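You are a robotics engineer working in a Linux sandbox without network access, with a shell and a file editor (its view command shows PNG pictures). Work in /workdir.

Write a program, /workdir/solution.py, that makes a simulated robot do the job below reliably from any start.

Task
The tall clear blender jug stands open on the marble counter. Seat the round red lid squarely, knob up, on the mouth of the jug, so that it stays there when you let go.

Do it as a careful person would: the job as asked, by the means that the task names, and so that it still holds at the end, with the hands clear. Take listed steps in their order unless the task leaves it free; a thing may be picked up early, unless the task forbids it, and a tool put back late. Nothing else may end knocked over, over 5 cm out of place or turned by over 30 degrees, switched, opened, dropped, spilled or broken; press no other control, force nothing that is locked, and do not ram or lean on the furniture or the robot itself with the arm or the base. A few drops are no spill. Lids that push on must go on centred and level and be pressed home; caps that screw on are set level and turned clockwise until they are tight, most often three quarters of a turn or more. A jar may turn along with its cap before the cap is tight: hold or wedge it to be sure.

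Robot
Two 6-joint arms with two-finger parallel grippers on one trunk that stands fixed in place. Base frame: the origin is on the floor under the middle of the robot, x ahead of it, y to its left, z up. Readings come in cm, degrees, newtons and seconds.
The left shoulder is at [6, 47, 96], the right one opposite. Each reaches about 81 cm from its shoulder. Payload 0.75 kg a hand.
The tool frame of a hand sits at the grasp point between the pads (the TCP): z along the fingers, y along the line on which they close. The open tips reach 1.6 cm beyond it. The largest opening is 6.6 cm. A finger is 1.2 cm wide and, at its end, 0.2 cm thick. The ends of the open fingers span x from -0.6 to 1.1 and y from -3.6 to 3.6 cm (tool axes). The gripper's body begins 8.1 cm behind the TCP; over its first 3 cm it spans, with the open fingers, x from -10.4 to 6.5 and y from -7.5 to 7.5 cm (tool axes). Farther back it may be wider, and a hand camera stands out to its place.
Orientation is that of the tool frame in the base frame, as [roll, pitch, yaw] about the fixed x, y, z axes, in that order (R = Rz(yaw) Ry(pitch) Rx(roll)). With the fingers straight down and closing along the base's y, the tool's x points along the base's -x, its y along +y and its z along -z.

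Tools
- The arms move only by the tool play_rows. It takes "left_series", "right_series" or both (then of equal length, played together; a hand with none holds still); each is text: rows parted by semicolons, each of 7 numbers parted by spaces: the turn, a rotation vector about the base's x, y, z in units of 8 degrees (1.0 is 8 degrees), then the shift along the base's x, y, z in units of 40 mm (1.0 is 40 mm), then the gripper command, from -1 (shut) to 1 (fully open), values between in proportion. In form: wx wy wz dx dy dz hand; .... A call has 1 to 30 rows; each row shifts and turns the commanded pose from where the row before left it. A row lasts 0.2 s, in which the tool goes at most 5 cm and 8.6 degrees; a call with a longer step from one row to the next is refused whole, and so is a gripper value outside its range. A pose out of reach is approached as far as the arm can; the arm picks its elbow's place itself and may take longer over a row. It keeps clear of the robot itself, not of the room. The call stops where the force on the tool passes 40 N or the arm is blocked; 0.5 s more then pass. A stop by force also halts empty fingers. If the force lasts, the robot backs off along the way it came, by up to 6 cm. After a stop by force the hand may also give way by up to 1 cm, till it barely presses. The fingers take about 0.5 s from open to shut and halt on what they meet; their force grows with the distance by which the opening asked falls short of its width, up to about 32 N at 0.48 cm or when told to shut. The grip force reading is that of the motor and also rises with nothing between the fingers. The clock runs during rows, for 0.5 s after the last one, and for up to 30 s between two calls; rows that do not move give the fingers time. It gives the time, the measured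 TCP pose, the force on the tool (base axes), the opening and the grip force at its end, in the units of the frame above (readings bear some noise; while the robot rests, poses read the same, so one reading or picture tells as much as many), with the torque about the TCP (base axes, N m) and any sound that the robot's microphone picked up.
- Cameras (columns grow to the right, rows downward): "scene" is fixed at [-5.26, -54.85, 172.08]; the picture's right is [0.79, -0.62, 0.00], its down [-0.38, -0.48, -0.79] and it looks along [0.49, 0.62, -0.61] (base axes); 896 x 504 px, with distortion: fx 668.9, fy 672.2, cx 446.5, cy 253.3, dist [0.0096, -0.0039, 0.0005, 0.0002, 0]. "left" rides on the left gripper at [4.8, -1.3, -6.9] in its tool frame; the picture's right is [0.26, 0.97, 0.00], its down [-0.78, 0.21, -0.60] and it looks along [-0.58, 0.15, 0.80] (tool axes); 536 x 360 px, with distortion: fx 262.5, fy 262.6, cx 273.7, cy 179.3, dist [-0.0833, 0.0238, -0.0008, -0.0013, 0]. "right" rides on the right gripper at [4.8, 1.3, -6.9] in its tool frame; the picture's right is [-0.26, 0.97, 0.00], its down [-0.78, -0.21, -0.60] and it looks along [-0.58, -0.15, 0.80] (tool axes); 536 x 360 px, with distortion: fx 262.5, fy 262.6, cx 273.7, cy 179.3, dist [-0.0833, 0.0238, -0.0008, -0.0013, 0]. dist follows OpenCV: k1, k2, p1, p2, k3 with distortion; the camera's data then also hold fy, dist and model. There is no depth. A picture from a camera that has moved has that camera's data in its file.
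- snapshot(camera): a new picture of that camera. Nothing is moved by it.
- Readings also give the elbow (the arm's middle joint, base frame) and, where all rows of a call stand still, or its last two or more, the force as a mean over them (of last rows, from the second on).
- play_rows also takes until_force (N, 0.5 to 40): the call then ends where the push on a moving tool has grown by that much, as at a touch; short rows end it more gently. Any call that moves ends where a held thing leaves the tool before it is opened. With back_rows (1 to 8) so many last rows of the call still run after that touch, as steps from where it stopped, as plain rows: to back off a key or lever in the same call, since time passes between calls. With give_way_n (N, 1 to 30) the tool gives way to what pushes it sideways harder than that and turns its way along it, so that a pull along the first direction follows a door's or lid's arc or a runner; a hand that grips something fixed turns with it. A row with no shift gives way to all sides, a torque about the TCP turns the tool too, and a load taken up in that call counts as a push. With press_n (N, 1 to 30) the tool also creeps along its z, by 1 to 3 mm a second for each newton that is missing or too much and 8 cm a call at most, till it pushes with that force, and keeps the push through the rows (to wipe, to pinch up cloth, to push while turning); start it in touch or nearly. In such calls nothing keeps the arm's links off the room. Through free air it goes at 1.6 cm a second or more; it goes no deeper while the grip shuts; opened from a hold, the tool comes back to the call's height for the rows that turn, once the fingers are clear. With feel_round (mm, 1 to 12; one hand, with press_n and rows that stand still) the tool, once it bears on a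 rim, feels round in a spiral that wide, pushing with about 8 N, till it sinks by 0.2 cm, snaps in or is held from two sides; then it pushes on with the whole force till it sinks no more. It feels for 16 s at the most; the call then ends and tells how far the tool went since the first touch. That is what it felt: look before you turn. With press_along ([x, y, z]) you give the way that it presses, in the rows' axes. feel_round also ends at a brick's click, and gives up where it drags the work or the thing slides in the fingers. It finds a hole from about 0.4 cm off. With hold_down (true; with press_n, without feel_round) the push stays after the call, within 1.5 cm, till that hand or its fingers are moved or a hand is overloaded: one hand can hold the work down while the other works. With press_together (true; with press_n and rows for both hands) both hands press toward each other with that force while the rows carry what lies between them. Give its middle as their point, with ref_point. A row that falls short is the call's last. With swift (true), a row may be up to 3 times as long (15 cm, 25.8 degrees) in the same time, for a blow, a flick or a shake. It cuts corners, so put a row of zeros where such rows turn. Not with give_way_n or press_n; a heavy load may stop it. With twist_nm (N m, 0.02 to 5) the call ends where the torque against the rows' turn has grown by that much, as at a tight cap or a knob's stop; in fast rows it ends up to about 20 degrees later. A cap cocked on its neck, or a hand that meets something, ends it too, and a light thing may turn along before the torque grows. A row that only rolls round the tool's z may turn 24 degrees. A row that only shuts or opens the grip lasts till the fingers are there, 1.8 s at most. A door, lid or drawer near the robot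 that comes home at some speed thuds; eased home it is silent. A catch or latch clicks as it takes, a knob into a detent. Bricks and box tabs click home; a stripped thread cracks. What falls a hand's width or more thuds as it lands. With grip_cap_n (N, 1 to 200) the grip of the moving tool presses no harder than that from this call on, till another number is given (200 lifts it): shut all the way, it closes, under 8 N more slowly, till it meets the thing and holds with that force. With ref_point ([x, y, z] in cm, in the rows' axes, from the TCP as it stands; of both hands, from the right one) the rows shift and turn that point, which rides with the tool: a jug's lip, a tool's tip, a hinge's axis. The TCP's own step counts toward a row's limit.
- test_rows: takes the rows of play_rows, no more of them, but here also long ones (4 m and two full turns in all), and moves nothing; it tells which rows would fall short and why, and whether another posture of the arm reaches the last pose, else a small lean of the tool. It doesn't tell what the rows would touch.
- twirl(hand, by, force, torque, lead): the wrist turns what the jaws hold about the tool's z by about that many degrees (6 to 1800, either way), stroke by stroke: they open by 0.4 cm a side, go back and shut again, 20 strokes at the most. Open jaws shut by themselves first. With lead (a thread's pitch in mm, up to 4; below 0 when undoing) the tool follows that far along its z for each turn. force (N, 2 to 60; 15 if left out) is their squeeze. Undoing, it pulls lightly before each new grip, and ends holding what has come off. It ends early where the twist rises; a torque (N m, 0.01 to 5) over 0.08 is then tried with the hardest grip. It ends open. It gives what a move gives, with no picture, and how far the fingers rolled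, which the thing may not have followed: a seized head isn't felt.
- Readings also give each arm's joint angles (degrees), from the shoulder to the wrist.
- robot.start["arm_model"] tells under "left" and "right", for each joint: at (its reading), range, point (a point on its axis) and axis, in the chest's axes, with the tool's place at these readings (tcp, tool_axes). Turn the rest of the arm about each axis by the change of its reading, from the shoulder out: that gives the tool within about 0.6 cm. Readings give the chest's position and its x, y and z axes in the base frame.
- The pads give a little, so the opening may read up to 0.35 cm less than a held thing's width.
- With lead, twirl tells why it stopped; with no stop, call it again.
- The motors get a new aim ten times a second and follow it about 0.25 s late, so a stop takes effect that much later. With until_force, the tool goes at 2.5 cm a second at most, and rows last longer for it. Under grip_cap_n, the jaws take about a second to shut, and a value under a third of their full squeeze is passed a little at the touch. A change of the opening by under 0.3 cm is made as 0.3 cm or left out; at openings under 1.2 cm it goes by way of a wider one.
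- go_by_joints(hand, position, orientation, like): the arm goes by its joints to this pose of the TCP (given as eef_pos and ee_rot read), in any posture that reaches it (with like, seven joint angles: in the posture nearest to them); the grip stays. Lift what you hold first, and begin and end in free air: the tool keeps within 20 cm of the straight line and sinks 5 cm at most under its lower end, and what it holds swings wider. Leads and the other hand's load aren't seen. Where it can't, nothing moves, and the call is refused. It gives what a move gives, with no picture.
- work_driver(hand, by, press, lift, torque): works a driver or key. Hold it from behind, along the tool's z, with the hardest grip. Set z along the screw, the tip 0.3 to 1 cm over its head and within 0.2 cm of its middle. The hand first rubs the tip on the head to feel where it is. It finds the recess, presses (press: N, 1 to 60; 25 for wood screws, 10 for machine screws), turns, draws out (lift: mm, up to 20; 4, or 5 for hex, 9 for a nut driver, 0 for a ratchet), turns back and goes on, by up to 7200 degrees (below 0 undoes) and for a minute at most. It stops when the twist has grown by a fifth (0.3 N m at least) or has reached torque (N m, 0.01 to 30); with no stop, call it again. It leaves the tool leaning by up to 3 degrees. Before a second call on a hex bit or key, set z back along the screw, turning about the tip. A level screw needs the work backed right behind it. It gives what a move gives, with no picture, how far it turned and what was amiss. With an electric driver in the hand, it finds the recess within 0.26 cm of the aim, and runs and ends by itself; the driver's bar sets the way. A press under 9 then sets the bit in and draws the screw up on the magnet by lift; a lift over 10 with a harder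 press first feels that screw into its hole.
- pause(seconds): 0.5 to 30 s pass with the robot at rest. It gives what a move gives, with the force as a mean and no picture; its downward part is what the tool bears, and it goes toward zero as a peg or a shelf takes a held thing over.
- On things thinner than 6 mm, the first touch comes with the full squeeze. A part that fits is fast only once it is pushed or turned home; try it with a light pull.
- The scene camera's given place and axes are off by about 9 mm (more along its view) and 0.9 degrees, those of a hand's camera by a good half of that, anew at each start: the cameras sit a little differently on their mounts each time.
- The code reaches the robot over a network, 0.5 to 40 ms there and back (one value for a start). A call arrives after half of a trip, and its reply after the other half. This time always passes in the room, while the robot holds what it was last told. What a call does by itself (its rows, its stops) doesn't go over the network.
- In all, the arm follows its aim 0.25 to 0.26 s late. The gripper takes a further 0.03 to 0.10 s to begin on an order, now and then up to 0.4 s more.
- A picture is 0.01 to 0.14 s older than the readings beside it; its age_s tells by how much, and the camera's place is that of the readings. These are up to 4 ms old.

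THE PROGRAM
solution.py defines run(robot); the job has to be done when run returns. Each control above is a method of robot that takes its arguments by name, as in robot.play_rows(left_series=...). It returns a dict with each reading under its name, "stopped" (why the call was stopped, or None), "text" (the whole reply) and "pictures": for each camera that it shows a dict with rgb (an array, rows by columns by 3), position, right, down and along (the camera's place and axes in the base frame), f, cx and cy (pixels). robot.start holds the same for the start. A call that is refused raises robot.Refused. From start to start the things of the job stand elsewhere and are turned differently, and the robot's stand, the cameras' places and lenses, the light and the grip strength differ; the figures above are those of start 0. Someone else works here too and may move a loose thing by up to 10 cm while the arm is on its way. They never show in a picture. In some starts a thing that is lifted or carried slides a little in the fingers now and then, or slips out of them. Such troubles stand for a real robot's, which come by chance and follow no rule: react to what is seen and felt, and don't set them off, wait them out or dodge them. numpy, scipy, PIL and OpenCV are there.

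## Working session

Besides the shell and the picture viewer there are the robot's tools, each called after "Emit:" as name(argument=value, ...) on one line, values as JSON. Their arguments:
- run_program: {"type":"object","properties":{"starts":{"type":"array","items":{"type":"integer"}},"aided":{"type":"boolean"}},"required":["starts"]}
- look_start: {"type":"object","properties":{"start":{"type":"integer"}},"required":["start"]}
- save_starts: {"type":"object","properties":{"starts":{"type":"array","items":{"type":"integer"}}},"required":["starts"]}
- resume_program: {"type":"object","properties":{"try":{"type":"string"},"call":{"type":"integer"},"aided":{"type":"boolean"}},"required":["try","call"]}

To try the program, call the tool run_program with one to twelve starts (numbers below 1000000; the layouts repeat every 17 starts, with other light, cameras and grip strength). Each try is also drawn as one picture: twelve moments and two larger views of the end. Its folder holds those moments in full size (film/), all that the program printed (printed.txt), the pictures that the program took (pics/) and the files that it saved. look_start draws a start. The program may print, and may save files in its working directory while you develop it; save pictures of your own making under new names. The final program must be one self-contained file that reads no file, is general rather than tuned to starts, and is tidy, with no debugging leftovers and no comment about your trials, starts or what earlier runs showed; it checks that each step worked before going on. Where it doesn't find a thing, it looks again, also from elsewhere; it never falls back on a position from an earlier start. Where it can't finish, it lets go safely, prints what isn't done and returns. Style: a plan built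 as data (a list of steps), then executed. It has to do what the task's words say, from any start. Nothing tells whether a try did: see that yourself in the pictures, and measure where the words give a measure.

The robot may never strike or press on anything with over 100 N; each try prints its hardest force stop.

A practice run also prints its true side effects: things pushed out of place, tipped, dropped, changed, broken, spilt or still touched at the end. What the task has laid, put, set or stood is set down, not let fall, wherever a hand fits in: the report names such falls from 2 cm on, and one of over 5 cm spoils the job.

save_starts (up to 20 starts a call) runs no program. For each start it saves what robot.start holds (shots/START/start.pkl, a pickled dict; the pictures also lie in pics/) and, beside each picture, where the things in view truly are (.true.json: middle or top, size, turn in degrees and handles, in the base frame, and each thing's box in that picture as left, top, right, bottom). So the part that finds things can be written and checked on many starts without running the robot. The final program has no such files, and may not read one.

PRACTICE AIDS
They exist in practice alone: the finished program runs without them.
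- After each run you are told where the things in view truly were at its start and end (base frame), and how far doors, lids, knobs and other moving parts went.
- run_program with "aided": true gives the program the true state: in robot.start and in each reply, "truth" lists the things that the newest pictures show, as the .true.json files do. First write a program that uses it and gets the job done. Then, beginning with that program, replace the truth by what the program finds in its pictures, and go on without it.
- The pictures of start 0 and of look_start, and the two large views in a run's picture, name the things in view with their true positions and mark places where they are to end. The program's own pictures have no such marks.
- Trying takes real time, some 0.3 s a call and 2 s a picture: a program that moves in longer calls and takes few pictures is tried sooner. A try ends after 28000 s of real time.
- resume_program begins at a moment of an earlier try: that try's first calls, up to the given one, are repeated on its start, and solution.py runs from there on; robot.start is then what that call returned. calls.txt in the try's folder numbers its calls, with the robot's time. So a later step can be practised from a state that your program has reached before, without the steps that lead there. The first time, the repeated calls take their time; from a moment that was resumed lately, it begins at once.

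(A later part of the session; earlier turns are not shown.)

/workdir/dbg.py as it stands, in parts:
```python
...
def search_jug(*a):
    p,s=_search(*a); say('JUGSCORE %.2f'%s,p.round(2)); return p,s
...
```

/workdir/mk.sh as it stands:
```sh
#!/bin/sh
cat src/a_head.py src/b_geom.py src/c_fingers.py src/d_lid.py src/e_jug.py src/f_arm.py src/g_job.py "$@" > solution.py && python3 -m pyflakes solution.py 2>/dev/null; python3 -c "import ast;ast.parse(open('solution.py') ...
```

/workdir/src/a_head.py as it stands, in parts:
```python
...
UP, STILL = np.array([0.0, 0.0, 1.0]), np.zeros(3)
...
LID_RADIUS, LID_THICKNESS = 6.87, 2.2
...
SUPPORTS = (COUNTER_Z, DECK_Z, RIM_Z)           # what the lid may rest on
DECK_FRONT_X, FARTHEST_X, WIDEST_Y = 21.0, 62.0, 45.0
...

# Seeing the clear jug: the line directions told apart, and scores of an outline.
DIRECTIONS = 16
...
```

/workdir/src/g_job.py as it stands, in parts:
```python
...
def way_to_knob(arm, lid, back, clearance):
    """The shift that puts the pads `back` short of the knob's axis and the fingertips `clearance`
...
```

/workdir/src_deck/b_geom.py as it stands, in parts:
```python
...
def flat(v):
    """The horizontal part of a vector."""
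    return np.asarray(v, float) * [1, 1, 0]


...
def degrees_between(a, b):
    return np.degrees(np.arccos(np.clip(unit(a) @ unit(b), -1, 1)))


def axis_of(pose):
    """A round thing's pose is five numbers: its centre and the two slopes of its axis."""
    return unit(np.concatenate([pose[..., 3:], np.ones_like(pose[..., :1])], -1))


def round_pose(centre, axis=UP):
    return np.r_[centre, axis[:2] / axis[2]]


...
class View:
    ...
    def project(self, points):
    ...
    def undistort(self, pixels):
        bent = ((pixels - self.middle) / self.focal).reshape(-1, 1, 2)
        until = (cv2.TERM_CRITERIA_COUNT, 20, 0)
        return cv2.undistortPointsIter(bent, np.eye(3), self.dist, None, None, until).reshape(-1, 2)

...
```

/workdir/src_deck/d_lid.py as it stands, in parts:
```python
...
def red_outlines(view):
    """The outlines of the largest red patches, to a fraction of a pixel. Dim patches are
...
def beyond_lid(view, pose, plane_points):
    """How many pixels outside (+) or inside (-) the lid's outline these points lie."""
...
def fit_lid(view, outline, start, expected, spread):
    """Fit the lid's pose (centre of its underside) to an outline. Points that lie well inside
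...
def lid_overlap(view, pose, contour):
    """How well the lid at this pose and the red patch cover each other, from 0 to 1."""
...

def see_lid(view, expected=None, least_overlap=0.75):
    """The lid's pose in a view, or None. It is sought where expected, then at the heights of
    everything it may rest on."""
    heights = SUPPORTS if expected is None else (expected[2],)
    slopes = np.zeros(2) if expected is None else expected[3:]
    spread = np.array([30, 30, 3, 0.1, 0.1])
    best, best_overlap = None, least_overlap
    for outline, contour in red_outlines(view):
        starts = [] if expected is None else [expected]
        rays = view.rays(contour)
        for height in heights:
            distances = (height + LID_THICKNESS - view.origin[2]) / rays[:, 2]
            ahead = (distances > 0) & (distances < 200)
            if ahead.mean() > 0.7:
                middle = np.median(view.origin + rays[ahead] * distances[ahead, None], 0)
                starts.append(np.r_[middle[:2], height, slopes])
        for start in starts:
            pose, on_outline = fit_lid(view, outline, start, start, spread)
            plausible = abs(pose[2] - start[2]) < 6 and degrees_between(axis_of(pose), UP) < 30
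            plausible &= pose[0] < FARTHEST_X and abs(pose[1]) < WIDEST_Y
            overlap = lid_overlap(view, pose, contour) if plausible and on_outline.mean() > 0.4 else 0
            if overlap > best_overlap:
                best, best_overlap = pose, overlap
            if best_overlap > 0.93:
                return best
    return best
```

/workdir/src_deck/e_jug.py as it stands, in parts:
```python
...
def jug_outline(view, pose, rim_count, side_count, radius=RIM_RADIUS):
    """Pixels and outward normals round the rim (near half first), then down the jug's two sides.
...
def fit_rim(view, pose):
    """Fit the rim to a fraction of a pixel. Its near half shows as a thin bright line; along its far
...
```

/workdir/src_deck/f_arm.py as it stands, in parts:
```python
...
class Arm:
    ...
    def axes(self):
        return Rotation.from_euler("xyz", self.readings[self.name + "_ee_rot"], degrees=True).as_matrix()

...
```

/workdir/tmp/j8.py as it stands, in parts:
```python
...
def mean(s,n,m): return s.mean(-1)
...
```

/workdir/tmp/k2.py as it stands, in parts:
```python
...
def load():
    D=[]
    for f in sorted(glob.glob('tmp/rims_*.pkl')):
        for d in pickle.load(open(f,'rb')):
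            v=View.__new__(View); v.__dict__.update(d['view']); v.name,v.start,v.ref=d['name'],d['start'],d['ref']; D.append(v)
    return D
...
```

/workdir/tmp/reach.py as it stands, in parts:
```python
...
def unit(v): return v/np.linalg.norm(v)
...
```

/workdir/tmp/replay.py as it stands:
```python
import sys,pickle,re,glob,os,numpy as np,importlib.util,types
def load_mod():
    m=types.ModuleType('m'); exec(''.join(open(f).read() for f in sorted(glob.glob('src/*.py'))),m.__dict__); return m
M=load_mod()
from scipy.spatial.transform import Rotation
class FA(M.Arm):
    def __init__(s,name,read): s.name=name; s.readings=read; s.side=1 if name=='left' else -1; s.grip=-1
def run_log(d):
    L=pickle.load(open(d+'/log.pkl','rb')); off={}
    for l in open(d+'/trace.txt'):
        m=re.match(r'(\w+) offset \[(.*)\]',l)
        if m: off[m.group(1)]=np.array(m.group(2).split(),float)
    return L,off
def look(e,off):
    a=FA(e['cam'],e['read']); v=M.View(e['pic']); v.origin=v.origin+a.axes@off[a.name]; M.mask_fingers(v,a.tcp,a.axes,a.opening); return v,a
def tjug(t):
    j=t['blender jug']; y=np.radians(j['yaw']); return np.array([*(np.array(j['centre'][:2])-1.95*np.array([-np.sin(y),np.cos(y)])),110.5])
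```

View /workdir/tmp/m.png

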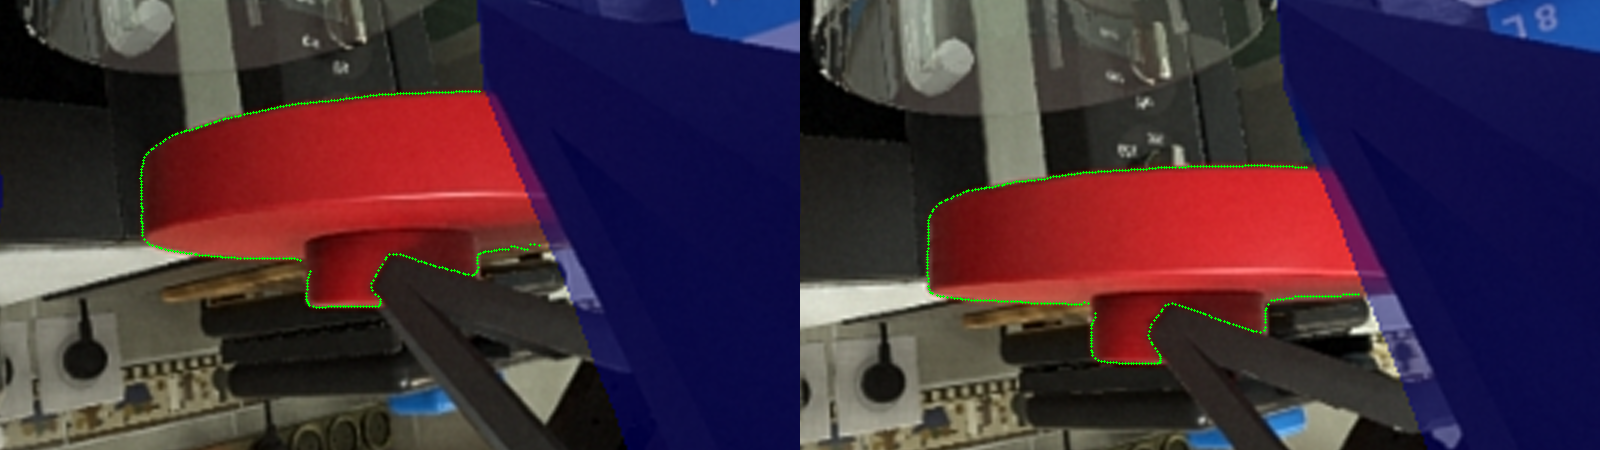

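```bash
cd /workdir && nproc && python3 - <<'E'
p='src/d_lid.py'; s=open(p).read()
a=s.index("def see_lid")
s=s[:a]+'''def lid_guesses(view, contour, expected):
    """Poses to begin a fit from: the expected one, the same moved into line with the red patch,
    and the patch's place at the heights of everything the lid may rest on."""
    rays = view.rays(contour)
    if expected is not None:
        middle = expected[:3] + LID_THICKNESS / 2 * UP
        in_line = view.origin + unit(rays.mean(0)) * np.linalg.norm(middle - view.origin)
        yield expected
        yield expected + np.r_[in_line - middle, 0, 0]
    for height in SUPPORTS if expected is None else expected[2:3]:
        distances = (height + LID_THICKNESS - view.origin[2]) / rays[:, 2]
        ahead = (distances > 0) & (distances < 200)
        if ahead.mean() > 0.7:
            middle = np.median(view.origin + rays[ahead] * distances[ahead, None], 0)
            yield round_pose([*middle[:2], height])


def see_lid(view, expected=None, spread=ANYWHERE, least_overlap=0.75):
    """The lid's pose in a view, or None; `spread` tells how far it may differ from what is expected."""
    best, best_overlap = None, least_overlap
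    for outline, contour in red_outlines(view):
        for start in lid_guesses(view, contour, expected):
            pose, on_outline = fit_lid(view, outline, start, start if expected is None else expected, spread)
            plausible = abs(pose[2] - start[2]) < 6 and degrees_between(axis_of(pose), UP) < 30
            plausible &= pose[0] < FARTHEST_X and abs(pose[1]) < WIDEST_Y
            overlap = lid_overlap(view, pose, contour) if plausible and on_outline.mean() > 0.4 else 0
            if overlap > best_overlap:
                best, best_overlap = pose, overlap
            if best_overlap > 0.93:
                return best
    return best
'''
open(p,'w').write(s)
p='src/a_head.py'; s=open(p).read()
s=s.replace("# Seeing the clear jug","# How far the lid's pose may differ from what is expected (centre, slopes).\nANYWHERE = np.array([30, 30, 3, 0.1, 0.1])\nIN_OTHER_HAND = np.array([3, 3, 2, 0.1, 0.1])\nIN_OWN_HAND = np.array([0.3, 0.3, 1, 0.04, 0.04])\n\n# Seeing the clear jug")
open(p,'w').write(s)
E
cat > tmp/t_seq.py <<'E'
import sys; sys.path.insert(0,'tmp')
from replay import *
from multiprocessing import Pool
import cv2; cv2.setNumThreads(1)
np.set_printoptions(precision=2,suppress=True,linewidth=200)
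def one(d):
    L,off=run_log(d); ih={}; out=[]
    for i,e in enumerate(L):
        if e['cam']=='scene': continue
        if e['tag']=='take' or e['tag']=='grip_anew': ih.pop(e['cam'],None)
        if e['tag']=='check_hold':
            v,a=look(e,off)
            if a.name not in ih:
                exp=M.round_pose(a.tcp+M.flat(a.axes@M.PAD)-(M.LID_THICKNESS+.2+1.9)*M.UP); new=old=M.see_lid(v,exp); first=True
            else:
                c,ax=ih[a.name]; exp=M.round_pose(a.tcp+a.axes@c,a.axes@ax); first=False
                new=M.see_lid(v,exp,M.IN_OWN_HAND); old=M.see_lid(v,exp)
            f=lambda l: None if l is None else M.way_to_knob(a,l,0,0)@np.c_[a.forward,np.cross(M.UP,a.forward),M.UP]
            if new is not None: ih[a.name]=((new[:3]-a.tcp)@a.axes,M.axis_of(new)@a.axes)
            out.append(('hold',d,i,f(new),f(old),first)); placer=a.name
        if e['tag']=='seat':
            v,w=look(e,off); a=FA(placer,e['read']); c,ax=ih[placer]; exp=M.round_pose(a.tcp+a.axes@c,a.axes@ax)
            new=M.see_lid(v,exp,M.IN_OTHER_HAND,.7); old=M.see_lid(v,exp,M.ANYWHERE,.7)
            g=lambda l: None if l is None else max(M.lid_overlap(v,l,c) for o,c in M.red_outlines(v))
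            out.append(('seat',d,i,new,old,g(new),g(old),exp))
    return out
if __name__=='__main__':
    ds=sorted(glob.glob('runs/019_*')+glob.glob('runs/02[0-2]_*'))
    R=sum(Pool(os.cpu_count()).map(one,ds),[]); pickle.dump(R,open('tmp/seq.pkl','wb'))
    n=0
    for r in R:
        if r[0]=='hold' and (r[3] is None or r[4] is None or abs(r[3]-r[4]).max()>.3 or abs(r[3][:2]).max()>.6): print(*r)
        if r[0]=='seat' and (r[3] is None or r[4] is None or abs(r[3]-r[4])[:3].max()>.1 or r[5]<.93): print(*r)
    print(sum(r[0]=='hold' for r in R),sum(r[0]=='seat' for r in R))
    D=np.array([r[3]-r[4] for r in R if r[0]=='seat' and r[3] is not None and r[4] is not None]); print(np.percentile(abs(D),[50,90],axis=0)*100)
    D=np.array([r[3]-r[7] for r in R if r[0]=='seat' and r[3] is not None]); print(D.std(0),abs(D).max(0))
E
time python3 tmp/t_seq.py
```

```text
2
seat runs/020_start14 33 [ 44.25  15.59 118.77   0.08  -0.07] [ 44.23  15.58 118.77   0.08  -0.07] 0.8925619834710744 0.8958677685950414 [ 44.59  16.05 116.63  -0.09  -0.01]
seat runs/020_start14 34 [ 47.32  12.53 114.67   0.12  -0.08] [ 47.31  12.52 114.67   0.12  -0.08] 0.9205298013245033 0.9183222958057395 [ 48.46  12.89 113.32  -0.06  -0.04]
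seat runs/020_start14 35 [ 47.76  12.7  114.68   0.11  -0.11] [ 47.75  12.68 114.69   0.11  -0.11] 0.9010989010989011 0.9010989010989011 [ 48.87  13.1  113.39  -0.08  -0.06]
seat runs/020_start14 36 [ 47.69  13.42 113.07   0.12  -0.13] [ 47.68  13.41 113.07   0.12  -0.13] 0.9032258064516129 0.9032258064516129 [ 48.81  13.46 111.77  -0.06  -0.08]
seat runs/020_start14 37 [ 47.8   13.12 113.18   0.1   -0.1 ] [ 47.79  13.11 113.19   0.1   -0.1 ] 0.9251559251559252 0.9251559251559252 [ 48.89  13.15 111.87  -0.08  -0.05]
seat runs/020_start15 28 [ 44.22  10.56 118.21  -0.    -0.04] [ 44.22  10.56 118.21  -0.    -0.04] 0.8869309838472834 0.8869309838472834 [ 44.35  10.49 117.08  -0.     0.05]
seat runs/020_start15 29 [ 46.94   7.42 113.72   0.06  -0.03] [ 46.94   7.42 113.72   0.06  -0.02] 0.9101338432122371 0.9101338432122371 [ 47.79   7.76 113.11   0.03   0.02]
seat runs/020_start15 30 [ 47.49   7.43 114.22   0.04  -0.03] [ 47.49   7.43 114.22   0.04  -0.03] 0.9165009940357853 0.9184890656063618 [ 48.28   7.78 113.66   0.01   0.02]
seat runs/020_start15 31 [ 47.13   7.55 112.51   0.05  -0.07] [ 47.13   7.54 112.51   0.05  -0.07] 0.917098445595855 0.917098445595855 [ 47.94   7.79 111.95   0.02  -0.02]
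seat runs/020_start15 32 [ 47.2    7.45 112.69   0.03  -0.05] [ 47.2    7.45 112.69   0.03  -0.05] 0.89419795221843 0.89419795221843 [ 47.99   7.68 112.12  -0.    -0.  ]
seat runs/020_start16 25 [ 42.49   9.78 116.61  -0.02   0.05] [ 42.49   9.77 116.61  -0.02   0.05] 0.9061488673139159 0.9061488673139159 [ 42.62   9.99 116.93  -0.03  -0.03]
seat runs/020_start17 27 [ 47.27  15.39 116.27   0.05   0.01] [ 47.28  15.4  116.27   0.05   0.01] 0.8961267605633803 0.8961267605633803 [ 46.61  15.15 116.81  -0.     0.02]
seat runs/020_start17 28 [ 49.21  12.32 113.37   0.03  -0.03] [ 49.21  12.32 113.37   0.03  -0.03] 0.8996138996138996 0.8996138996138996 [ 48.67  12.02 113.97  -0.04  -0.01]
seat runs/020_start17 29 [ 49.33  12.29 111.71   0.03  -0.04] [ 49.33  12.29 111.71   0.03  -0.04] 0.916058394160584 0.916058394160584 [ 48.79  12.01 112.32  -0.03  -0.02]
seat runs/020_start17 30 [ 49.51  12.28 111.89   0.01  -0.01] [ 49.51  12.29 111.89   0.01  -0.01] 0.914179104477612 0.914179104477612 [ 48.96  11.99 112.52  -0.05   0.01]
seat runs/020_start17 35 [ 46.48  15.96 116.97   0.01  -0.  ] [ 46.5   15.97 116.97   0.01  -0.  ] 0.8806509945750453 0.8806509945750453 [ 45.72  15.54 117.5   -0.05   0.02]
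seat runs/020_start17 36 [ 49.1   11.78 113.59   0.02   0.  ] [ 49.1   11.79 113.59   0.02  -0.  ] 0.9037328094302554 0.905511811023622 [ 48.54  11.53 114.22  -0.04   0.02]
seat runs/020_start17 37 [ 49.01  12.11 112.03   0.04  -0.02] [ 49.02  12.12 112.03   0.04  -0.02] 0.8937728937728938 0.8937728937728938 [ 48.43  11.79 112.66  -0.02   0.  ]
seat runs/020_start17 38 [ 49.13  12.   112.04   0.02  -0.  ] [ 49.13  12.   112.04   0.02  -0.  ] 0.924074074074074 0.924074074074074 [ 48.54  11.71 112.69  -0.04   0.02]
seat runs/020_start27 29 [ 30.38  15.56 116.69   0.06   0.02] [ 30.38  15.56 116.69   0.06   0.02] 0.9255533199195171 0.9255533199195171 [ 30.42  15.64 116.89  -0.07  -0.02]
seat runs/020_start28 26 [ 44.27   8.71 116.13   0.01   0.04] [ 44.29   8.72 116.13   0.01   0.04] 0.8756756756756757 0.8756756756756757 [ 43.25   8.8  116.83  -0.     0.05]
seat runs/020_start28 27 [ 45.82   6.03 113.01   0.01   0.02] [ 45.83   6.04 113.01   0.01   0.02] 0.9122448979591836 0.9122448979591836 [ 44.81   6.34 113.7   -0.     0.03]
seat runs/020_start28 28 [ 45.79   6.11 111.55   0.02   0.  ] [ 45.79   6.12 111.55   0.02   0.  ] 0.9150943396226415 0.9150943396226415 [ 44.78   6.39 112.27   0.     0.02]
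seat runs/020_start28 29 [ 45.96   5.94 111.67  -0.     0.03] [ 45.97   5.94 111.67  -0.     0.03] 0.92 0.92 [ 44.96   6.18 112.4   -0.01   0.04]
seat runs/021_start100 28 [ 43.54  10.56 117.79  -0.    -0.03] [ 43.53  10.55 117.79  -0.    -0.03] 0.8761220825852782 0.8761220825852782 [ 44.06  10.48 116.82  -0.01   0.02]
seat runs/021_start100 29 [ 46.83   7.23 114.23   0.04  -0.02] [ 46.82   7.22 114.23   0.04  -0.02] 0.8975903614457831 0.8975903614457831 [ 47.73   7.3  113.63   0.02   0.01]
seat runs/021_start100 30 [ 46.76   7.71 112.98   0.05  -0.05] [ 46.75   7.7  112.98   0.05  -0.05] 0.8958333333333334 0.8958333333333334 [ 47.69   7.7  112.4    0.03  -0.02]
seat runs/021_start100 31 [ 46.82   7.58 112.84   0.04  -0.05] [ 46.81   7.58 112.84   0.04  -0.05] 0.9121495327102803 0.9121495327102803 [ 47.76   7.58 112.2    0.02  -0.02]
seat runs/021_start101 27 [ 42.96  10.14 116.46  -0.03   0.06] [ 42.96  10.14 116.46  -0.03   0.06] 0.8765217391304347 0.8765217391304347 [ 42.88  10.1  116.87  -0.08   0.  ]
seat runs/021_start101 28 [ 45.56   7.17 113.     0.     0.04] [ 45.56   7.17 113.     0.     0.04] 0.9173228346456693 0.9173228346456693 [ 45.55   7.43 113.37  -0.06  -0.02]
seat runs/021_start101 29 [ 45.44   7.39 111.31   0.02   0.01] [ 45.44   7.39 111.31   0.02   0.01] 0.9069767441860465 0.9069767441860465 [ 45.34   7.57 111.69  -0.04  -0.05]
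seat runs/021_start101 30 [ 45.49   7.13 111.54   0.     0.03] [ 45.49   7.13 111.54   0.     0.03] 0.9019963702359347 0.9019963702359347 [ 45.42   7.31 111.89  -0.06  -0.03]
seat runs/021_start102 29 [ 49.23  12.16 113.33   0.01  -0.02] [ 49.23  12.16 113.33   0.01  -0.02] 0.9221854304635762 0.9221854304635762 [ 48.69  11.88 113.83  -0.02   0.01]
seat runs/021_start102 31 [ 49.45  12.24 112.04  -0.    -0.01] [ 49.46  12.24 112.04  -0.    -0.01] 0.9257503949447078 0.9257503949447078 [ 48.94  12.   112.58  -0.03   0.01]
seat runs/021_start102 36 [ 46.45  15.4  116.94   0.01   0.01] [ 46.45  15.41 116.94   0.01   0.01] 0.9117199391171994 0.9117199391171994 [ 45.77  15.11 117.39  -0.02   0.02]
seat runs/021_start102 38 [ 48.96  11.83 112.17   0.04  -0.02] [ 48.97  11.83 112.17   0.04  -0.02] 0.9272445820433437 0.9272445820433437 [ 48.44  11.62 112.71   0.01   0.  ]
seat runs/021_start102 39 [ 49.12  11.72 112.21   0.01  -0.  ] [ 49.12  11.72 112.21   0.01  -0.  ] 0.9293394777265745 0.9293394777265745 [ 48.57  11.47 112.75  -0.02   0.02]
seat runs/021_start104 26 [ 44.15  16.98 116.14  -0.09   0.07] [ 44.15  16.98 116.14  -0.09   0.07] 0.87751677852349 0.87751677852349 [ 44.69  16.71 116.64  -0.     0.04]
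seat runs/021_start104 27 [ 47.48  14.18 113.18  -0.06   0.07] [ 47.48  14.18 113.18  -0.06   0.07] 0.9145129224652088 0.9145129224652088 [ 47.66  14.01 113.4    0.02   0.03]
seat runs/021_start104 28 [ 47.48  14.15 111.57  -0.04   0.05] [ 47.48  14.15 111.57  -0.04   0.05] 0.9016393442622951 0.9016393442622951 [ 47.47  14.08 111.86   0.04   0.01]
seat runs/021_start105 27 [ 50.17   4.88 115.31   0.15  -0.09] [ 50.2    4.9  115.31   0.15  -0.1 ] 0.89 0.8898426323319027 [ 48.87   5.39 116.86   0.1    0.03]
seat runs/021_start105 28 [ 55.91   4.58 112.31   0.03  -0.08] [ 55.92   4.58 112.31   0.03  -0.08] 0.8897168405365127 0.8897168405365127 [ 54.8    5.35 114.42  -0.03   0.06]
seat runs/021_start105 29 [ 51.46   2.83 113.1    0.09  -0.06] [ 51.46   2.83 113.1    0.09  -0.06] 0.9150197628458498 0.9150197628458498 [ 50.3    3.27 115.13   0.03   0.07]
seat runs/021_start105 30 [ 51.56   2.32 113.55   0.07  -0.03] [ 51.56   2.32 113.55   0.07  -0.03] 0.9076305220883534 0.9076305220883534 [ 50.43   2.86 115.65   0.01   0.1 ]
seat runs/021_start105 31 [ 51.24   2.43 111.83   0.07  -0.02] [ 51.25   2.43 111.83   0.07  -0.02] 0.8870967741935484 0.8870967741935484 [ 50.29   2.95 113.87   0.01   0.11]
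seat runs/021_start106 32 [ 44.09   5.08 117.51  -0.07   0.06] [ 44.08   5.08 117.51  -0.07   0.06] 0.9051724137931034 0.9051724137931034 [ 44.55   5.92 116.75  -0.06   0.02]
seat runs/021_start106 33 [ 46.82   2.79 113.9   -0.02   0.01] [ 46.81   2.79 113.9   -0.02   0.01] 0.920774647887324 0.920774647887324 [ 47.2    3.71 113.15  -0.01  -0.03]
seat runs/021_start106 34 [ 47.05   3.21 112.32   0.01  -0.01] [ 47.05   3.21 112.32   0.01  -0.01] 0.9205526770293609 0.9205526770293609 [ 47.3    4.1  111.67   0.02  -0.05]
seat runs/021_start106 35 [ 47.1    2.96 112.42  -0.01   0.  ] [ 47.1    2.96 112.42  -0.     0.  ] 0.9233390119250426 0.9233390119250426 [ 47.38   3.89 111.71   0.    -0.04]
seat runs/021_start107 24 [ 45.37  10.44 116.37   0.02   0.02] [ 45.37  10.43 116.37   0.02   0.02] 0.8937007874015748 0.8937007874015748 [ 45.38  11.38 116.83  -0.01   0.02]
seat runs/021_start107 25 [ 48.01   8.4  112.1    0.06  -0.01] [ 48.01   8.39 112.1    0.06  -0.01] 0.9280701754385965 0.9280701754385965 [ 48.3    9.26 113.36   0.02  -0.01]
seat runs/021_start107 27 [ 48.16   8.57 111.1    0.06  -0.02] [ 48.15   8.56 111.1    0.06  -0.02] 0.9264214046822743 0.9264214046822743 [ 48.46   9.33 112.36   0.02  -0.02]
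seat runs/021_start108 28 [ 38.57   7.84 116.38   0.01   0.03] [ 38.57   7.83 116.38   0.01   0.03] 0.8711111111111111 0.8711111111111111 [ 39.41   7.14 116.82   0.02   0.03]
seat runs/021_start108 29 [ 41.88   4.18 113.45   0.     0.02] [ 41.88   4.18 113.45   0.     0.02] 0.8945054945054945 0.8945054945054945 [ 42.49   3.55 113.77   0.01   0.02]
seat runs/021_start108 30 [ 41.68   4.   111.8    0.     0.  ] [ 41.68   4.   111.8    0.     0.  ] 0.9099804305283757 0.9099804305283757 [ 42.21   3.46 112.29   0.01  -0.  ]
seat runs/021_start108 31 [ 41.7    3.95 112.24  -0.01   0.02] [ 41.7    3.95 112.24  -0.01   0.02] 0.9016064257028112 0.9016064257028112 [ 42.27   3.46 112.6    0.     0.02]
seat runs/021_start109 26 [ 43.36  11.12 115.68  -0.07   0.1 ] [ 43.36  11.12 115.68  -0.07   0.1 ] 0.9001560062402496 0.9001560062402496 [ 43.71  10.98 116.81  -0.04   0.02]
seat runs/021_start109 27 [ 46.28   8.45 112.51  -0.04   0.07] [ 46.29   8.45 112.51  -0.04   0.07] 0.9219600725952813 0.9219600725952813 [ 46.49   8.49 113.37  -0.02  -0.02]
seat runs/021_start109 28 [ 46.28   8.28 111.14  -0.03   0.05] [ 46.28   8.28 111.14  -0.03   0.05] 0.9161073825503355 0.9161073825503355 [ 46.39   8.39 112.02  -0.01  -0.03]
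seat runs/021_start110 33 [ 47.98  13.14 118.12  -0.18   0.16] [ 46.64  15.32 117.71  -0.15   0.1 ] 0.7001455604075691 0.8669001751313485 [ 47.99  14.38 116.85  -0.03   0.08]
seat runs/021_start110 34 [ 50.38  11.83 114.23  -0.09   0.06] [ 50.38  11.83 114.23  -0.09   0.06] 0.9129662522202486 0.9113475177304965 [ 51.31  11.04 113.04   0.02   0.02]
seat runs/021_start110 35 [ 50.44  11.79 112.72  -0.08   0.03] [ 50.43  11.79 112.72  -0.08   0.03] 0.9125412541254125 0.9125412541254125 [ 51.15  10.96 111.59   0.04  -0.  ]
seat runs/021_start110 36 [ 50.31  11.82 113.01  -0.09   0.03] [ 50.31  11.82 113.01  -0.09   0.03] 0.9 0.9 [ 51.07  11.   111.89   0.03   0.  ]
hold runs/022_start11 24 [ 0.32 -0.04 -0.07] [-0.61  0.37 -0.17] False
hold runs/022_start11 25 [ 0.59  0.09 -0.1 ] [-2.95  0.21 -1.63] False
hold runs/022_start11 27 [ 0.37  0.31 -0.09] [-1.28  0.62 -0.67] False
seat runs/022_start11 28 [ 46.81   7.69 118.18   0.02   0.01] [ 46.8    7.7  118.18   0.02   0.01] 0.8661654135338346 0.8674698795180723 [ 46.55   7.22 118.24  -0.01   0.07]
seat runs/022_start11 29 [ 46.03   6.34 114.24  -0.02   0.01] [ 46.03   6.34 114.24  -0.02   0.01] 0.8974358974358975 0.8974358974358975 [ 45.83   5.95 113.51  -0.01   0.15]
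seat runs/022_start11 30 [ 46.32   6.4  113.32  -0.03   0.01] [ 46.32   6.4  113.32  -0.03   0.01] 0.884469696969697 0.8825757575757576 [ 46.04   6.08 112.58  -0.02   0.15]
seat runs/022_start11 31 [ 46.11   6.2  113.3   -0.01   0.04] [ 46.1    6.2  113.3   -0.01   0.04] 0.8853383458646616 0.8853383458646616 [ 45.88   5.8  112.56  -0.     0.18]
seat runs/022_start11 32 [ 46.21   6.02 112.33  -0.01   0.06] [ 46.21   6.02 112.33  -0.01   0.06] 0.8665447897623401 0.8665447897623401 [ 45.96   5.65 111.62   0.01   0.2 ]
seat runs/022_start11 38 [ 43.74   2.93 118.25  -0.01   0.01] [ 43.74   2.94 118.25  -0.01   0.01] 0.8962585034013606 0.8962585034013606 [ 43.62   2.33 117.6   -0.01   0.02]
seat runs/022_start11 39 [ 46.01   6.4  113.5   -0.01   0.05] [ 46.01   6.4  113.5   -0.01   0.05] 0.8876404494382022 0.8859813084112149 [ 46.14   5.93 113.    -0.01   0.05]
seat runs/022_start11 40 [ 46.11   6.2  111.95  -0.01   0.04] [ 46.11   6.2  111.95  -0.01   0.04] 0.8822463768115942 0.8822463768115942 [ 46.19   5.65 111.42  -0.01   0.06]
seat runs/022_start11 46 [ 43.63   2.44 118.5   -0.01   0.01] [ 43.62   2.45 118.5   -0.01   0.01] 0.8944543828264758 0.8944543828264758 [ 43.41   1.9  117.79  -0.02   0.01]
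seat runs/022_start11 47 [ 45.79   6.52 113.23  -0.     0.04] [ 45.79   6.52 113.23  -0.     0.04] 0.8763636363636363 0.8781818181818182 [ 45.89   5.99 112.75  -0.02   0.03]
seat runs/022_start11 48 [ 46.35   6.54 113.47  -0.01   0.03] [ 46.35   6.55 113.47  -0.01   0.03] 0.869811320754717 0.869811320754717 [ 46.44   6.01 113.01  -0.03   0.03]
seat runs/022_start11 49 [ 46.41   6.24 112.17  -0.01   0.04] [ 46.41   6.24 112.18  -0.01   0.04] 0.88909426987061 0.88909426987061 [ 46.49   5.67 111.69  -0.02   0.05]
hold runs/022_start11 52 [ 0.37 -0.1  -0.03] [-3.33 -0.71 -0.19] False
hold runs/022_start11 54 [ 0.35 -0.08  0.07] [ 0.67 -0.16 -0.06] False
seat runs/022_start11 55 [ 45.34   5.8  119.55  -0.03   0.  ] [ 45.34   5.8  119.55  -0.03   0.  ] 0.9014705882352941 0.9014705882352941 [ 45.44   5.48 117.79  -0.03   0.03]
hold runs/022_start11 56 None None False
seat runs/022_start11 75 [ 44.1    8.64 115.94   0.03   0.06] [ 44.12   8.66 115.93   0.03   0.06] 0.8890649762282092 0.8890649762282092 [ 43.04   8.79 117.02   0.     0.06]
seat runs/022_start11 76 [ 45.71   5.69 112.78   0.02   0.03] [ 45.71   5.69 112.78   0.02   0.03] 0.9141221374045801 0.9141221374045801 [ 44.75   6.1  113.75  -0.02   0.03]
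seat runs/022_start11 77 [ 45.85   6.28 111.35   0.02   0.01] [ 45.85   6.28 111.35   0.02   0.01] 0.9199255121042831 0.9199255121042831 [ 44.85   6.6  112.4   -0.01   0.02]
seat runs/022_start11 78 [ 45.79   6.01 111.27   0.01   0.03] [ 45.79   6.01 111.27   0.01   0.03] 0.9209558823529411 0.9209558823529411 [ 44.81   6.35 112.28  -0.02   0.03]
hold runs/022_start15 13 [-0.29  0.04 -0.41] [-0.75 -0.02 -0.45] False
seat runs/022_start15 17 [ 47.04   5.83 115.73   0.05   0.07] [ 47.05   5.83 115.73   0.05   0.07] 0.8995983935742972 0.8995983935742972 [ 45.96   4.24 116.72   0.06   0.07]
seat runs/022_start15 18 [ 47.82   7.9  112.95   0.02   0.01] [ 47.81   7.91 112.95   0.02   0.01] 0.9063670411985019 0.9063670411985019 [ 47.33   6.1  113.95   0.03   0.01]
seat runs/022_start15 19 [ 48.29   7.55 112.89   0.02   0.02] [ 48.29   7.56 112.89   0.02   0.02] 0.893491124260355 0.893491124260355 [ 47.82   5.74 113.92   0.03   0.01]
seat runs/022_start15 20 [ 48.49   7.24 111.54   0.03   0.04] [ 48.49   7.25 111.54   0.03   0.04] 0.8681732580037664 0.8681732580037664 [ 48.03   5.45 112.6    0.04   0.03]
seat runs/022_start15 21 [ 48.17   7.54 111.62   0.03   0.02] [ 48.16   7.54 111.62   0.03   0.02] 0.8717948717948718 0.8733944954128441 [ 47.8    5.68 112.63   0.03   0.02]
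hold runs/022_start15 26 [ 0.02  0.12 -0.27] [-0.85  0.29 -0.39] False
seat runs/022_start15 27 [ 46.33   5.05 117.3    0.01  -0.01] [ 46.33   5.05 117.3    0.01  -0.01] 0.8722689075630252 0.8722689075630252 [ 45.66   3.79 118.26   0.01   0.01]
seat runs/022_start15 28 [ 47.73   7.59 113.28   0.03  -0.01] [ 47.73   7.59 113.28   0.03  -0.01] 0.8893280632411067 0.8893280632411067 [ 47.33   6.27 114.39   0.03   0.01]
seat runs/022_start15 29 [ 47.61   7.77 111.93   0.04   0.  ] [ 47.61   7.77 111.93   0.04   0.  ] 0.8824593128390597 0.8824593128390597 [ 47.35   6.37 113.03   0.04   0.02]
seat runs/022_start3 41 [ 49.85   4.96 115.59   0.14  -0.11] [ 49.86   4.97 115.58   0.14  -0.11] 0.9247787610619469 0.9247787610619469 [ 48.64   5.39 116.82   0.11   0.02]
seat runs/022_start3 57 [ 50.2    4.83 115.43   0.14  -0.1 ] [ 50.23   4.85 115.43   0.14  -0.1 ] 0.8923076923076924 0.8923076923076924 [ 48.9    5.34 116.78   0.1    0.02]
seat runs/022_start3 58 [ 52.24   2.54 114.67  -0.07  -0.2 ] [ 52.24   2.54 114.67  -0.07  -0.2 ] 0.8839285714285714 0.8839285714285714 [ 51.04   3.1  116.03  -0.1   -0.09]
seat runs/022_start3 59 [ 51.76   2.37 113.34   0.08  -0.08] [ 51.77   2.37 113.34   0.08  -0.08] 0.9154929577464789 0.9154929577464789 [ 50.59   2.88 114.93   0.05   0.05]
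seat runs/022_start3 60 [ 51.62   2.24 113.65   0.07  -0.03] [ 51.63   2.25 113.65   0.07  -0.03] 0.9185667752442996 0.9185667752442996 [ 50.48   2.88 115.26   0.03   0.1 ]
seat runs/022_start3 61 [ 51.49   2.36 111.89   0.07  -0.04] [ 51.49   2.37 111.89   0.07  -0.04] 0.9088235294117647 0.9088235294117647 [ 50.49   2.92 113.49   0.03   0.09]
hold runs/022_start4 29 None None False
hold runs/022_start4 30 [ 0.24 -0.11 -0.05] [-0.38 -0.68 -0.13] False
hold runs/022_start4 31 None None False
hold runs/022_start4 32 None None False
hold runs/022_start4 33 None None False
hold runs/022_start4 34 None None False
312 107
[[0.28 0.29 0.08 0.01 0.01]
 [1.14 0.96 0.25 0.02 0.02]]
[0.65 0.62 0.9  0.06 0.06] [1.3  1.86 2.15 0.19 0.14]
real	1m8.553s
user	2m4.604s
sys	0m1.064s
```

```bash
cd /workdir && cat > tmp/t_pert.py <<'E'
import sys; sys.path.insert(0,'tmp')
from replay import *
from multiprocessing import Pool
import cv2; cv2.setNumThreads(1)
np.set_printoptions(precision=2,suppress=True,linewidth=200)
R=[r for r in pickle.load(open('tmp/seq.pkl','rb')) if r[0]=='seat' and r[4][2]>114.5]
def fit(view,outline,start,expected,spread,stages):
    points=view.undistort(outline); pose=start
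    for inner,outer in stages:
        def misfit(x):
            d=M.beyond_lid(view,x,points); sc=np.where(d<0,inner,outer)
            return np.r_[np.sign(d)*sc*np.sqrt(np.log1p((d/sc)**2))*4/np.sqrt(inner*len(points)),(x-expected)/spread]
        pose=M.least_squares(misfit,pose,x_scale=[1,1,1,.1,.1],xtol=1e-5,max_nfev=40).x
    return pose,np.abs(M.beyond_lid(view,pose,points))<1.5
S={'a':((12,40),(3,6),(.8,.8)),'b':((20,20),(4,4),(.8,.8)),'c':((5,10),(2,3),(.8,.8))}
def one(r):
    L,off=run_log(r[1]); v,w=look(L[r[2]],off); o,c=next(M.red_outlines(v)); rg=np.random.default_rng(r[2]); out=[]
    for k in range(5):
        exp=r[4]+rg.normal(size=5)*[1,1,1.2,.07,.07]
        g=list(M.lid_guesses(v,c,exp))[:2]; res={}
        for n,st in S.items():
            for j,s0 in enumerate(g):
                p,on=fit(v,o,s0,exp,M.IN_OTHER_HAND,st); res[n+str(j)]=(p-r[4],on.mean(),M.lid_overlap(v,p,c))
        out.append(res)
    return out
if __name__=='__main__':
    O=sum(Pool(2).map(one,R),[]); pickle.dump(O,open('tmp/pert.pkl','wb')); print(len(O))
    bad=lambda x: abs(x[0][:3]).max()>.5 or abs(x[0][3:]).max()>.04
    for k in O[0]: print(k,sum(bad(o[k]) for o in O))
    for ks in (('a0','a1'),('b0','b1'),('c0','c1'),('a0','c1'),('a1','c1'),('a0','b1')):
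        print(ks,'overlap',sum(bad(max((o[k] for k in ks),key=lambda x:x[2])) for o in O),'sum',sum(bad(max((o[k] for k in ks),key=lambda x:x[1]+x[2])) for o in O))
    G=np.array([x[1:] for o in O for x in o.values() if not bad(x)]); B=np.array([x[1:] for o in O for x in o.values() if bad(x)])
    print('good',np.percentile(G,[0,5,50,100],axis=0).T,'bad',np.percentile(B,[0,50,95,100],axis=0).T)
E
time python3 tmp/t_pert.py
```

```text
155
a0 19
a1 6
b0 28
b1 10
c0 20
c1 11
('a0', 'a1') overlap 3 sum 3
('b0', 'b1') overlap 6 sum 6
('c0', 'c1') overlap 5 sum 5
('a0', 'c1') overlap 3 sum 3
('a1', 'c1') overlap 6 sum 6
('a0', 'b1') overlap 4 sum 4
good [[0.74 0.77 0.85 0.96]
 [0.86 0.87 0.89 0.95]] bad [[0.13 0.65 0.72 0.8 ]
 [0.14 0.78 0.88 0.89]]
real	1m8.488s
user	2m14.395s
sys	0m0.921s
```

```bash
cd /workdir && python3 - <<'E'
p='src/d_lid.py'; s=open(p).read()
a=s.index("def lid_guesses")
s=s[:a]+'''def lid_guesses(view, contour, expected):
    """Poses to begin a fit from: the expected one, the same moved into line with the red patch,
    and the patch's place at the heights of everything the lid may rest on."""
    rays = view.rays(contour)
    if expected is not None:
        yield expected
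        sight = expected[:3] + LID_THICKNESS / 2 * UP - view.origin
        for nearness in (1, 1.1, 0.9):
            yield expected + np.r_[unit(rays.mean(0)) * np.linalg.norm(sight) * nearness - sight, 0, 0]
    for height in SUPPORTS if expected is None else expected[2:3]:
        distances = (height + LID_THICKNESS - view.origin[2]) / rays[:, 2]
        ahead = (distances > 0) & (distances < 200)
        if ahead.mean() > 0.7:
            middle = np.median(view.origin + rays[ahead] * distances[ahead, None], 0)
            yield round_pose([*middle[:2], height])


def see_lid(view, expected=None, spread=ANYWHERE, least_overlap=0.75):
    """The lid's pose in a view, or None; `spread` tells how far it may differ from what is expected."""
    best, best_merit = None, 0
    for outline, contour in red_outlines(view):
        for start in lid_guesses(view, contour, expected):
            prior = start if expected is None else expected
            pose, on_outline = fit_lid(view, outline, start, prior, spread)
            plausible = abs(pose[2] - prior[2]) < 6 and degrees_between(axis_of(pose), UP) < 30
            plausible &= pose[0] < FARTHEST_X and abs(pose[1]) < WIDEST_Y and on_outline.mean() > 0.4
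            overlap = lid_overlap(view, pose, contour) if plausible else 0
            if overlap > least_overlap and overlap + on_outline.mean() > best_merit:
                best, best_merit = pose, overlap + on_outline.mean()
            if best_merit > 1.75:
                return best
    return best
'''
s=s.replace("for nearness in","for farness in").replace("* nearness","* farness")
open(p,'w').write(s)
E
cat > tmp/t_pert2.py <<'E'
import sys; sys.path.insert(0,'tmp')
from replay import *
from multiprocessing import Pool
import cv2,time; cv2.setNumThreads(1)
np.set_printoptions(precision=2,suppress=True,linewidth=200)
R=[r for r in pickle.load(open('tmp/seq.pkl','rb')) if r[0]=='seat' and r[4][2]>114.5]
def one(r):
    L,off=run_log(r[1]); v,w=look(L[r[2]],off); rg=np.random.default_rng(r[2]); out=[]
    for k in range(7):
        exp=r[4]+rg.normal(size=5)*[1,1,1.2,.07,.07] if k else r[7]; t=time.process_time()
        p=M.see_lid(v,exp,M.IN_OTHER_HAND,.7)
        out.append((r[1],r[2],k,None if p is None else p-r[4],time.process_time()-t))
    return out
if __name__=='__main__':
    O=sum(Pool(2).map(one,R),[]); print(len(O),np.mean([o[4] for o in O]))
    for o in O:
        if o[3] is None or abs(o[3][:3]).max()>.5 or abs(o[3][3:]).max()>.04: print(*o)
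E
time python3 tmp/t_pert2.py
```

```text
217 0.508090910751152
runs/020_start16 25 2 [-0.78 -1.63 -0.68  0.09  0.18] 1.0497597109999999
runs/020_start27 29 6 [-0.88 -2.02 -0.12  0.03  0.08] 0.7504228529999999
runs/020_start28 26 6 [ -7.2  -28.17  -4.8    0.14  -0.06] 1.6675169499999996
runs/021_start108 28 5 [ 1.04 -1.76  0.04 -0.02  0.04] 0.8278060600000003
runs/021_start108 28 6 [ 0.91  0.7  -0.95  0.07  0.17] 0.9115080489999983
runs/022_start11 55 1 [-0.18  0.15 -0.53  0.07 -0.06] 0.4999478989999986
real	0m56.791s
user	1m51.117s
sys	0m1.005s
```

```bash
cd /workdir && python3 - <<'E'
p='src/d_lid.py'; s=open(p).read()
s=s.replace("plausible = abs(pose[2] - prior[2]) < 6 and degrees_between(axis_of(pose), UP) < 30","plausible = np.all(np.abs(pose - prior) < 2 * spread + 1) and degrees_between(axis_of(pose), UP) < 30")
open(p,'w').write(s)
E
cat > tmp/t_rimv.py <<'E'
import sys; sys.path.insert(0,'tmp')
from replay import *
import cv2
ims=[]
for a in sys.argv[1:]:
    d,idx=a.split(':'); L,off=run_log('runs/'+d); e=L[int(idx)]; v,w=look(e,off)
    rim,sc=M.search_jug(v,M.round_pose(tjug(e['truth'])),np.array([4,4,3.5,.11,.11]),100000); rim=M.fit_rim(v,rim)
    K=4; i=np.clip((v.rgb[:,:,::-1]/255)**.6*255,0,255).astype(np.uint8); i=cv2.resize(i,None,fx=K,fy=K,interpolation=cv2.INTER_CUBIC)
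    px,_=M.jug_outline(v,rim,40,8)
    for p in px: cv2.circle(i,tuple(int((x+.5)*K) for x in p),2,(0,255,0),-1)
    c=(v.project(rim[:3])*K).astype(int); y0=max(c[1]-400,0); ims.append(i[y0:y0+600,c[0]-400:c[0]+400])
while len(ims)%2: ims.append(ims[0]*0)
cv2.imwrite('tmp/m.png',np.vstack([np.hstack(ims[k:k+2]) for k in range(0,len(ims),2)]))
E
python3 tmp/t_rimv.py 022_start11:26 022_start15:15
```

```text
(no output)
```

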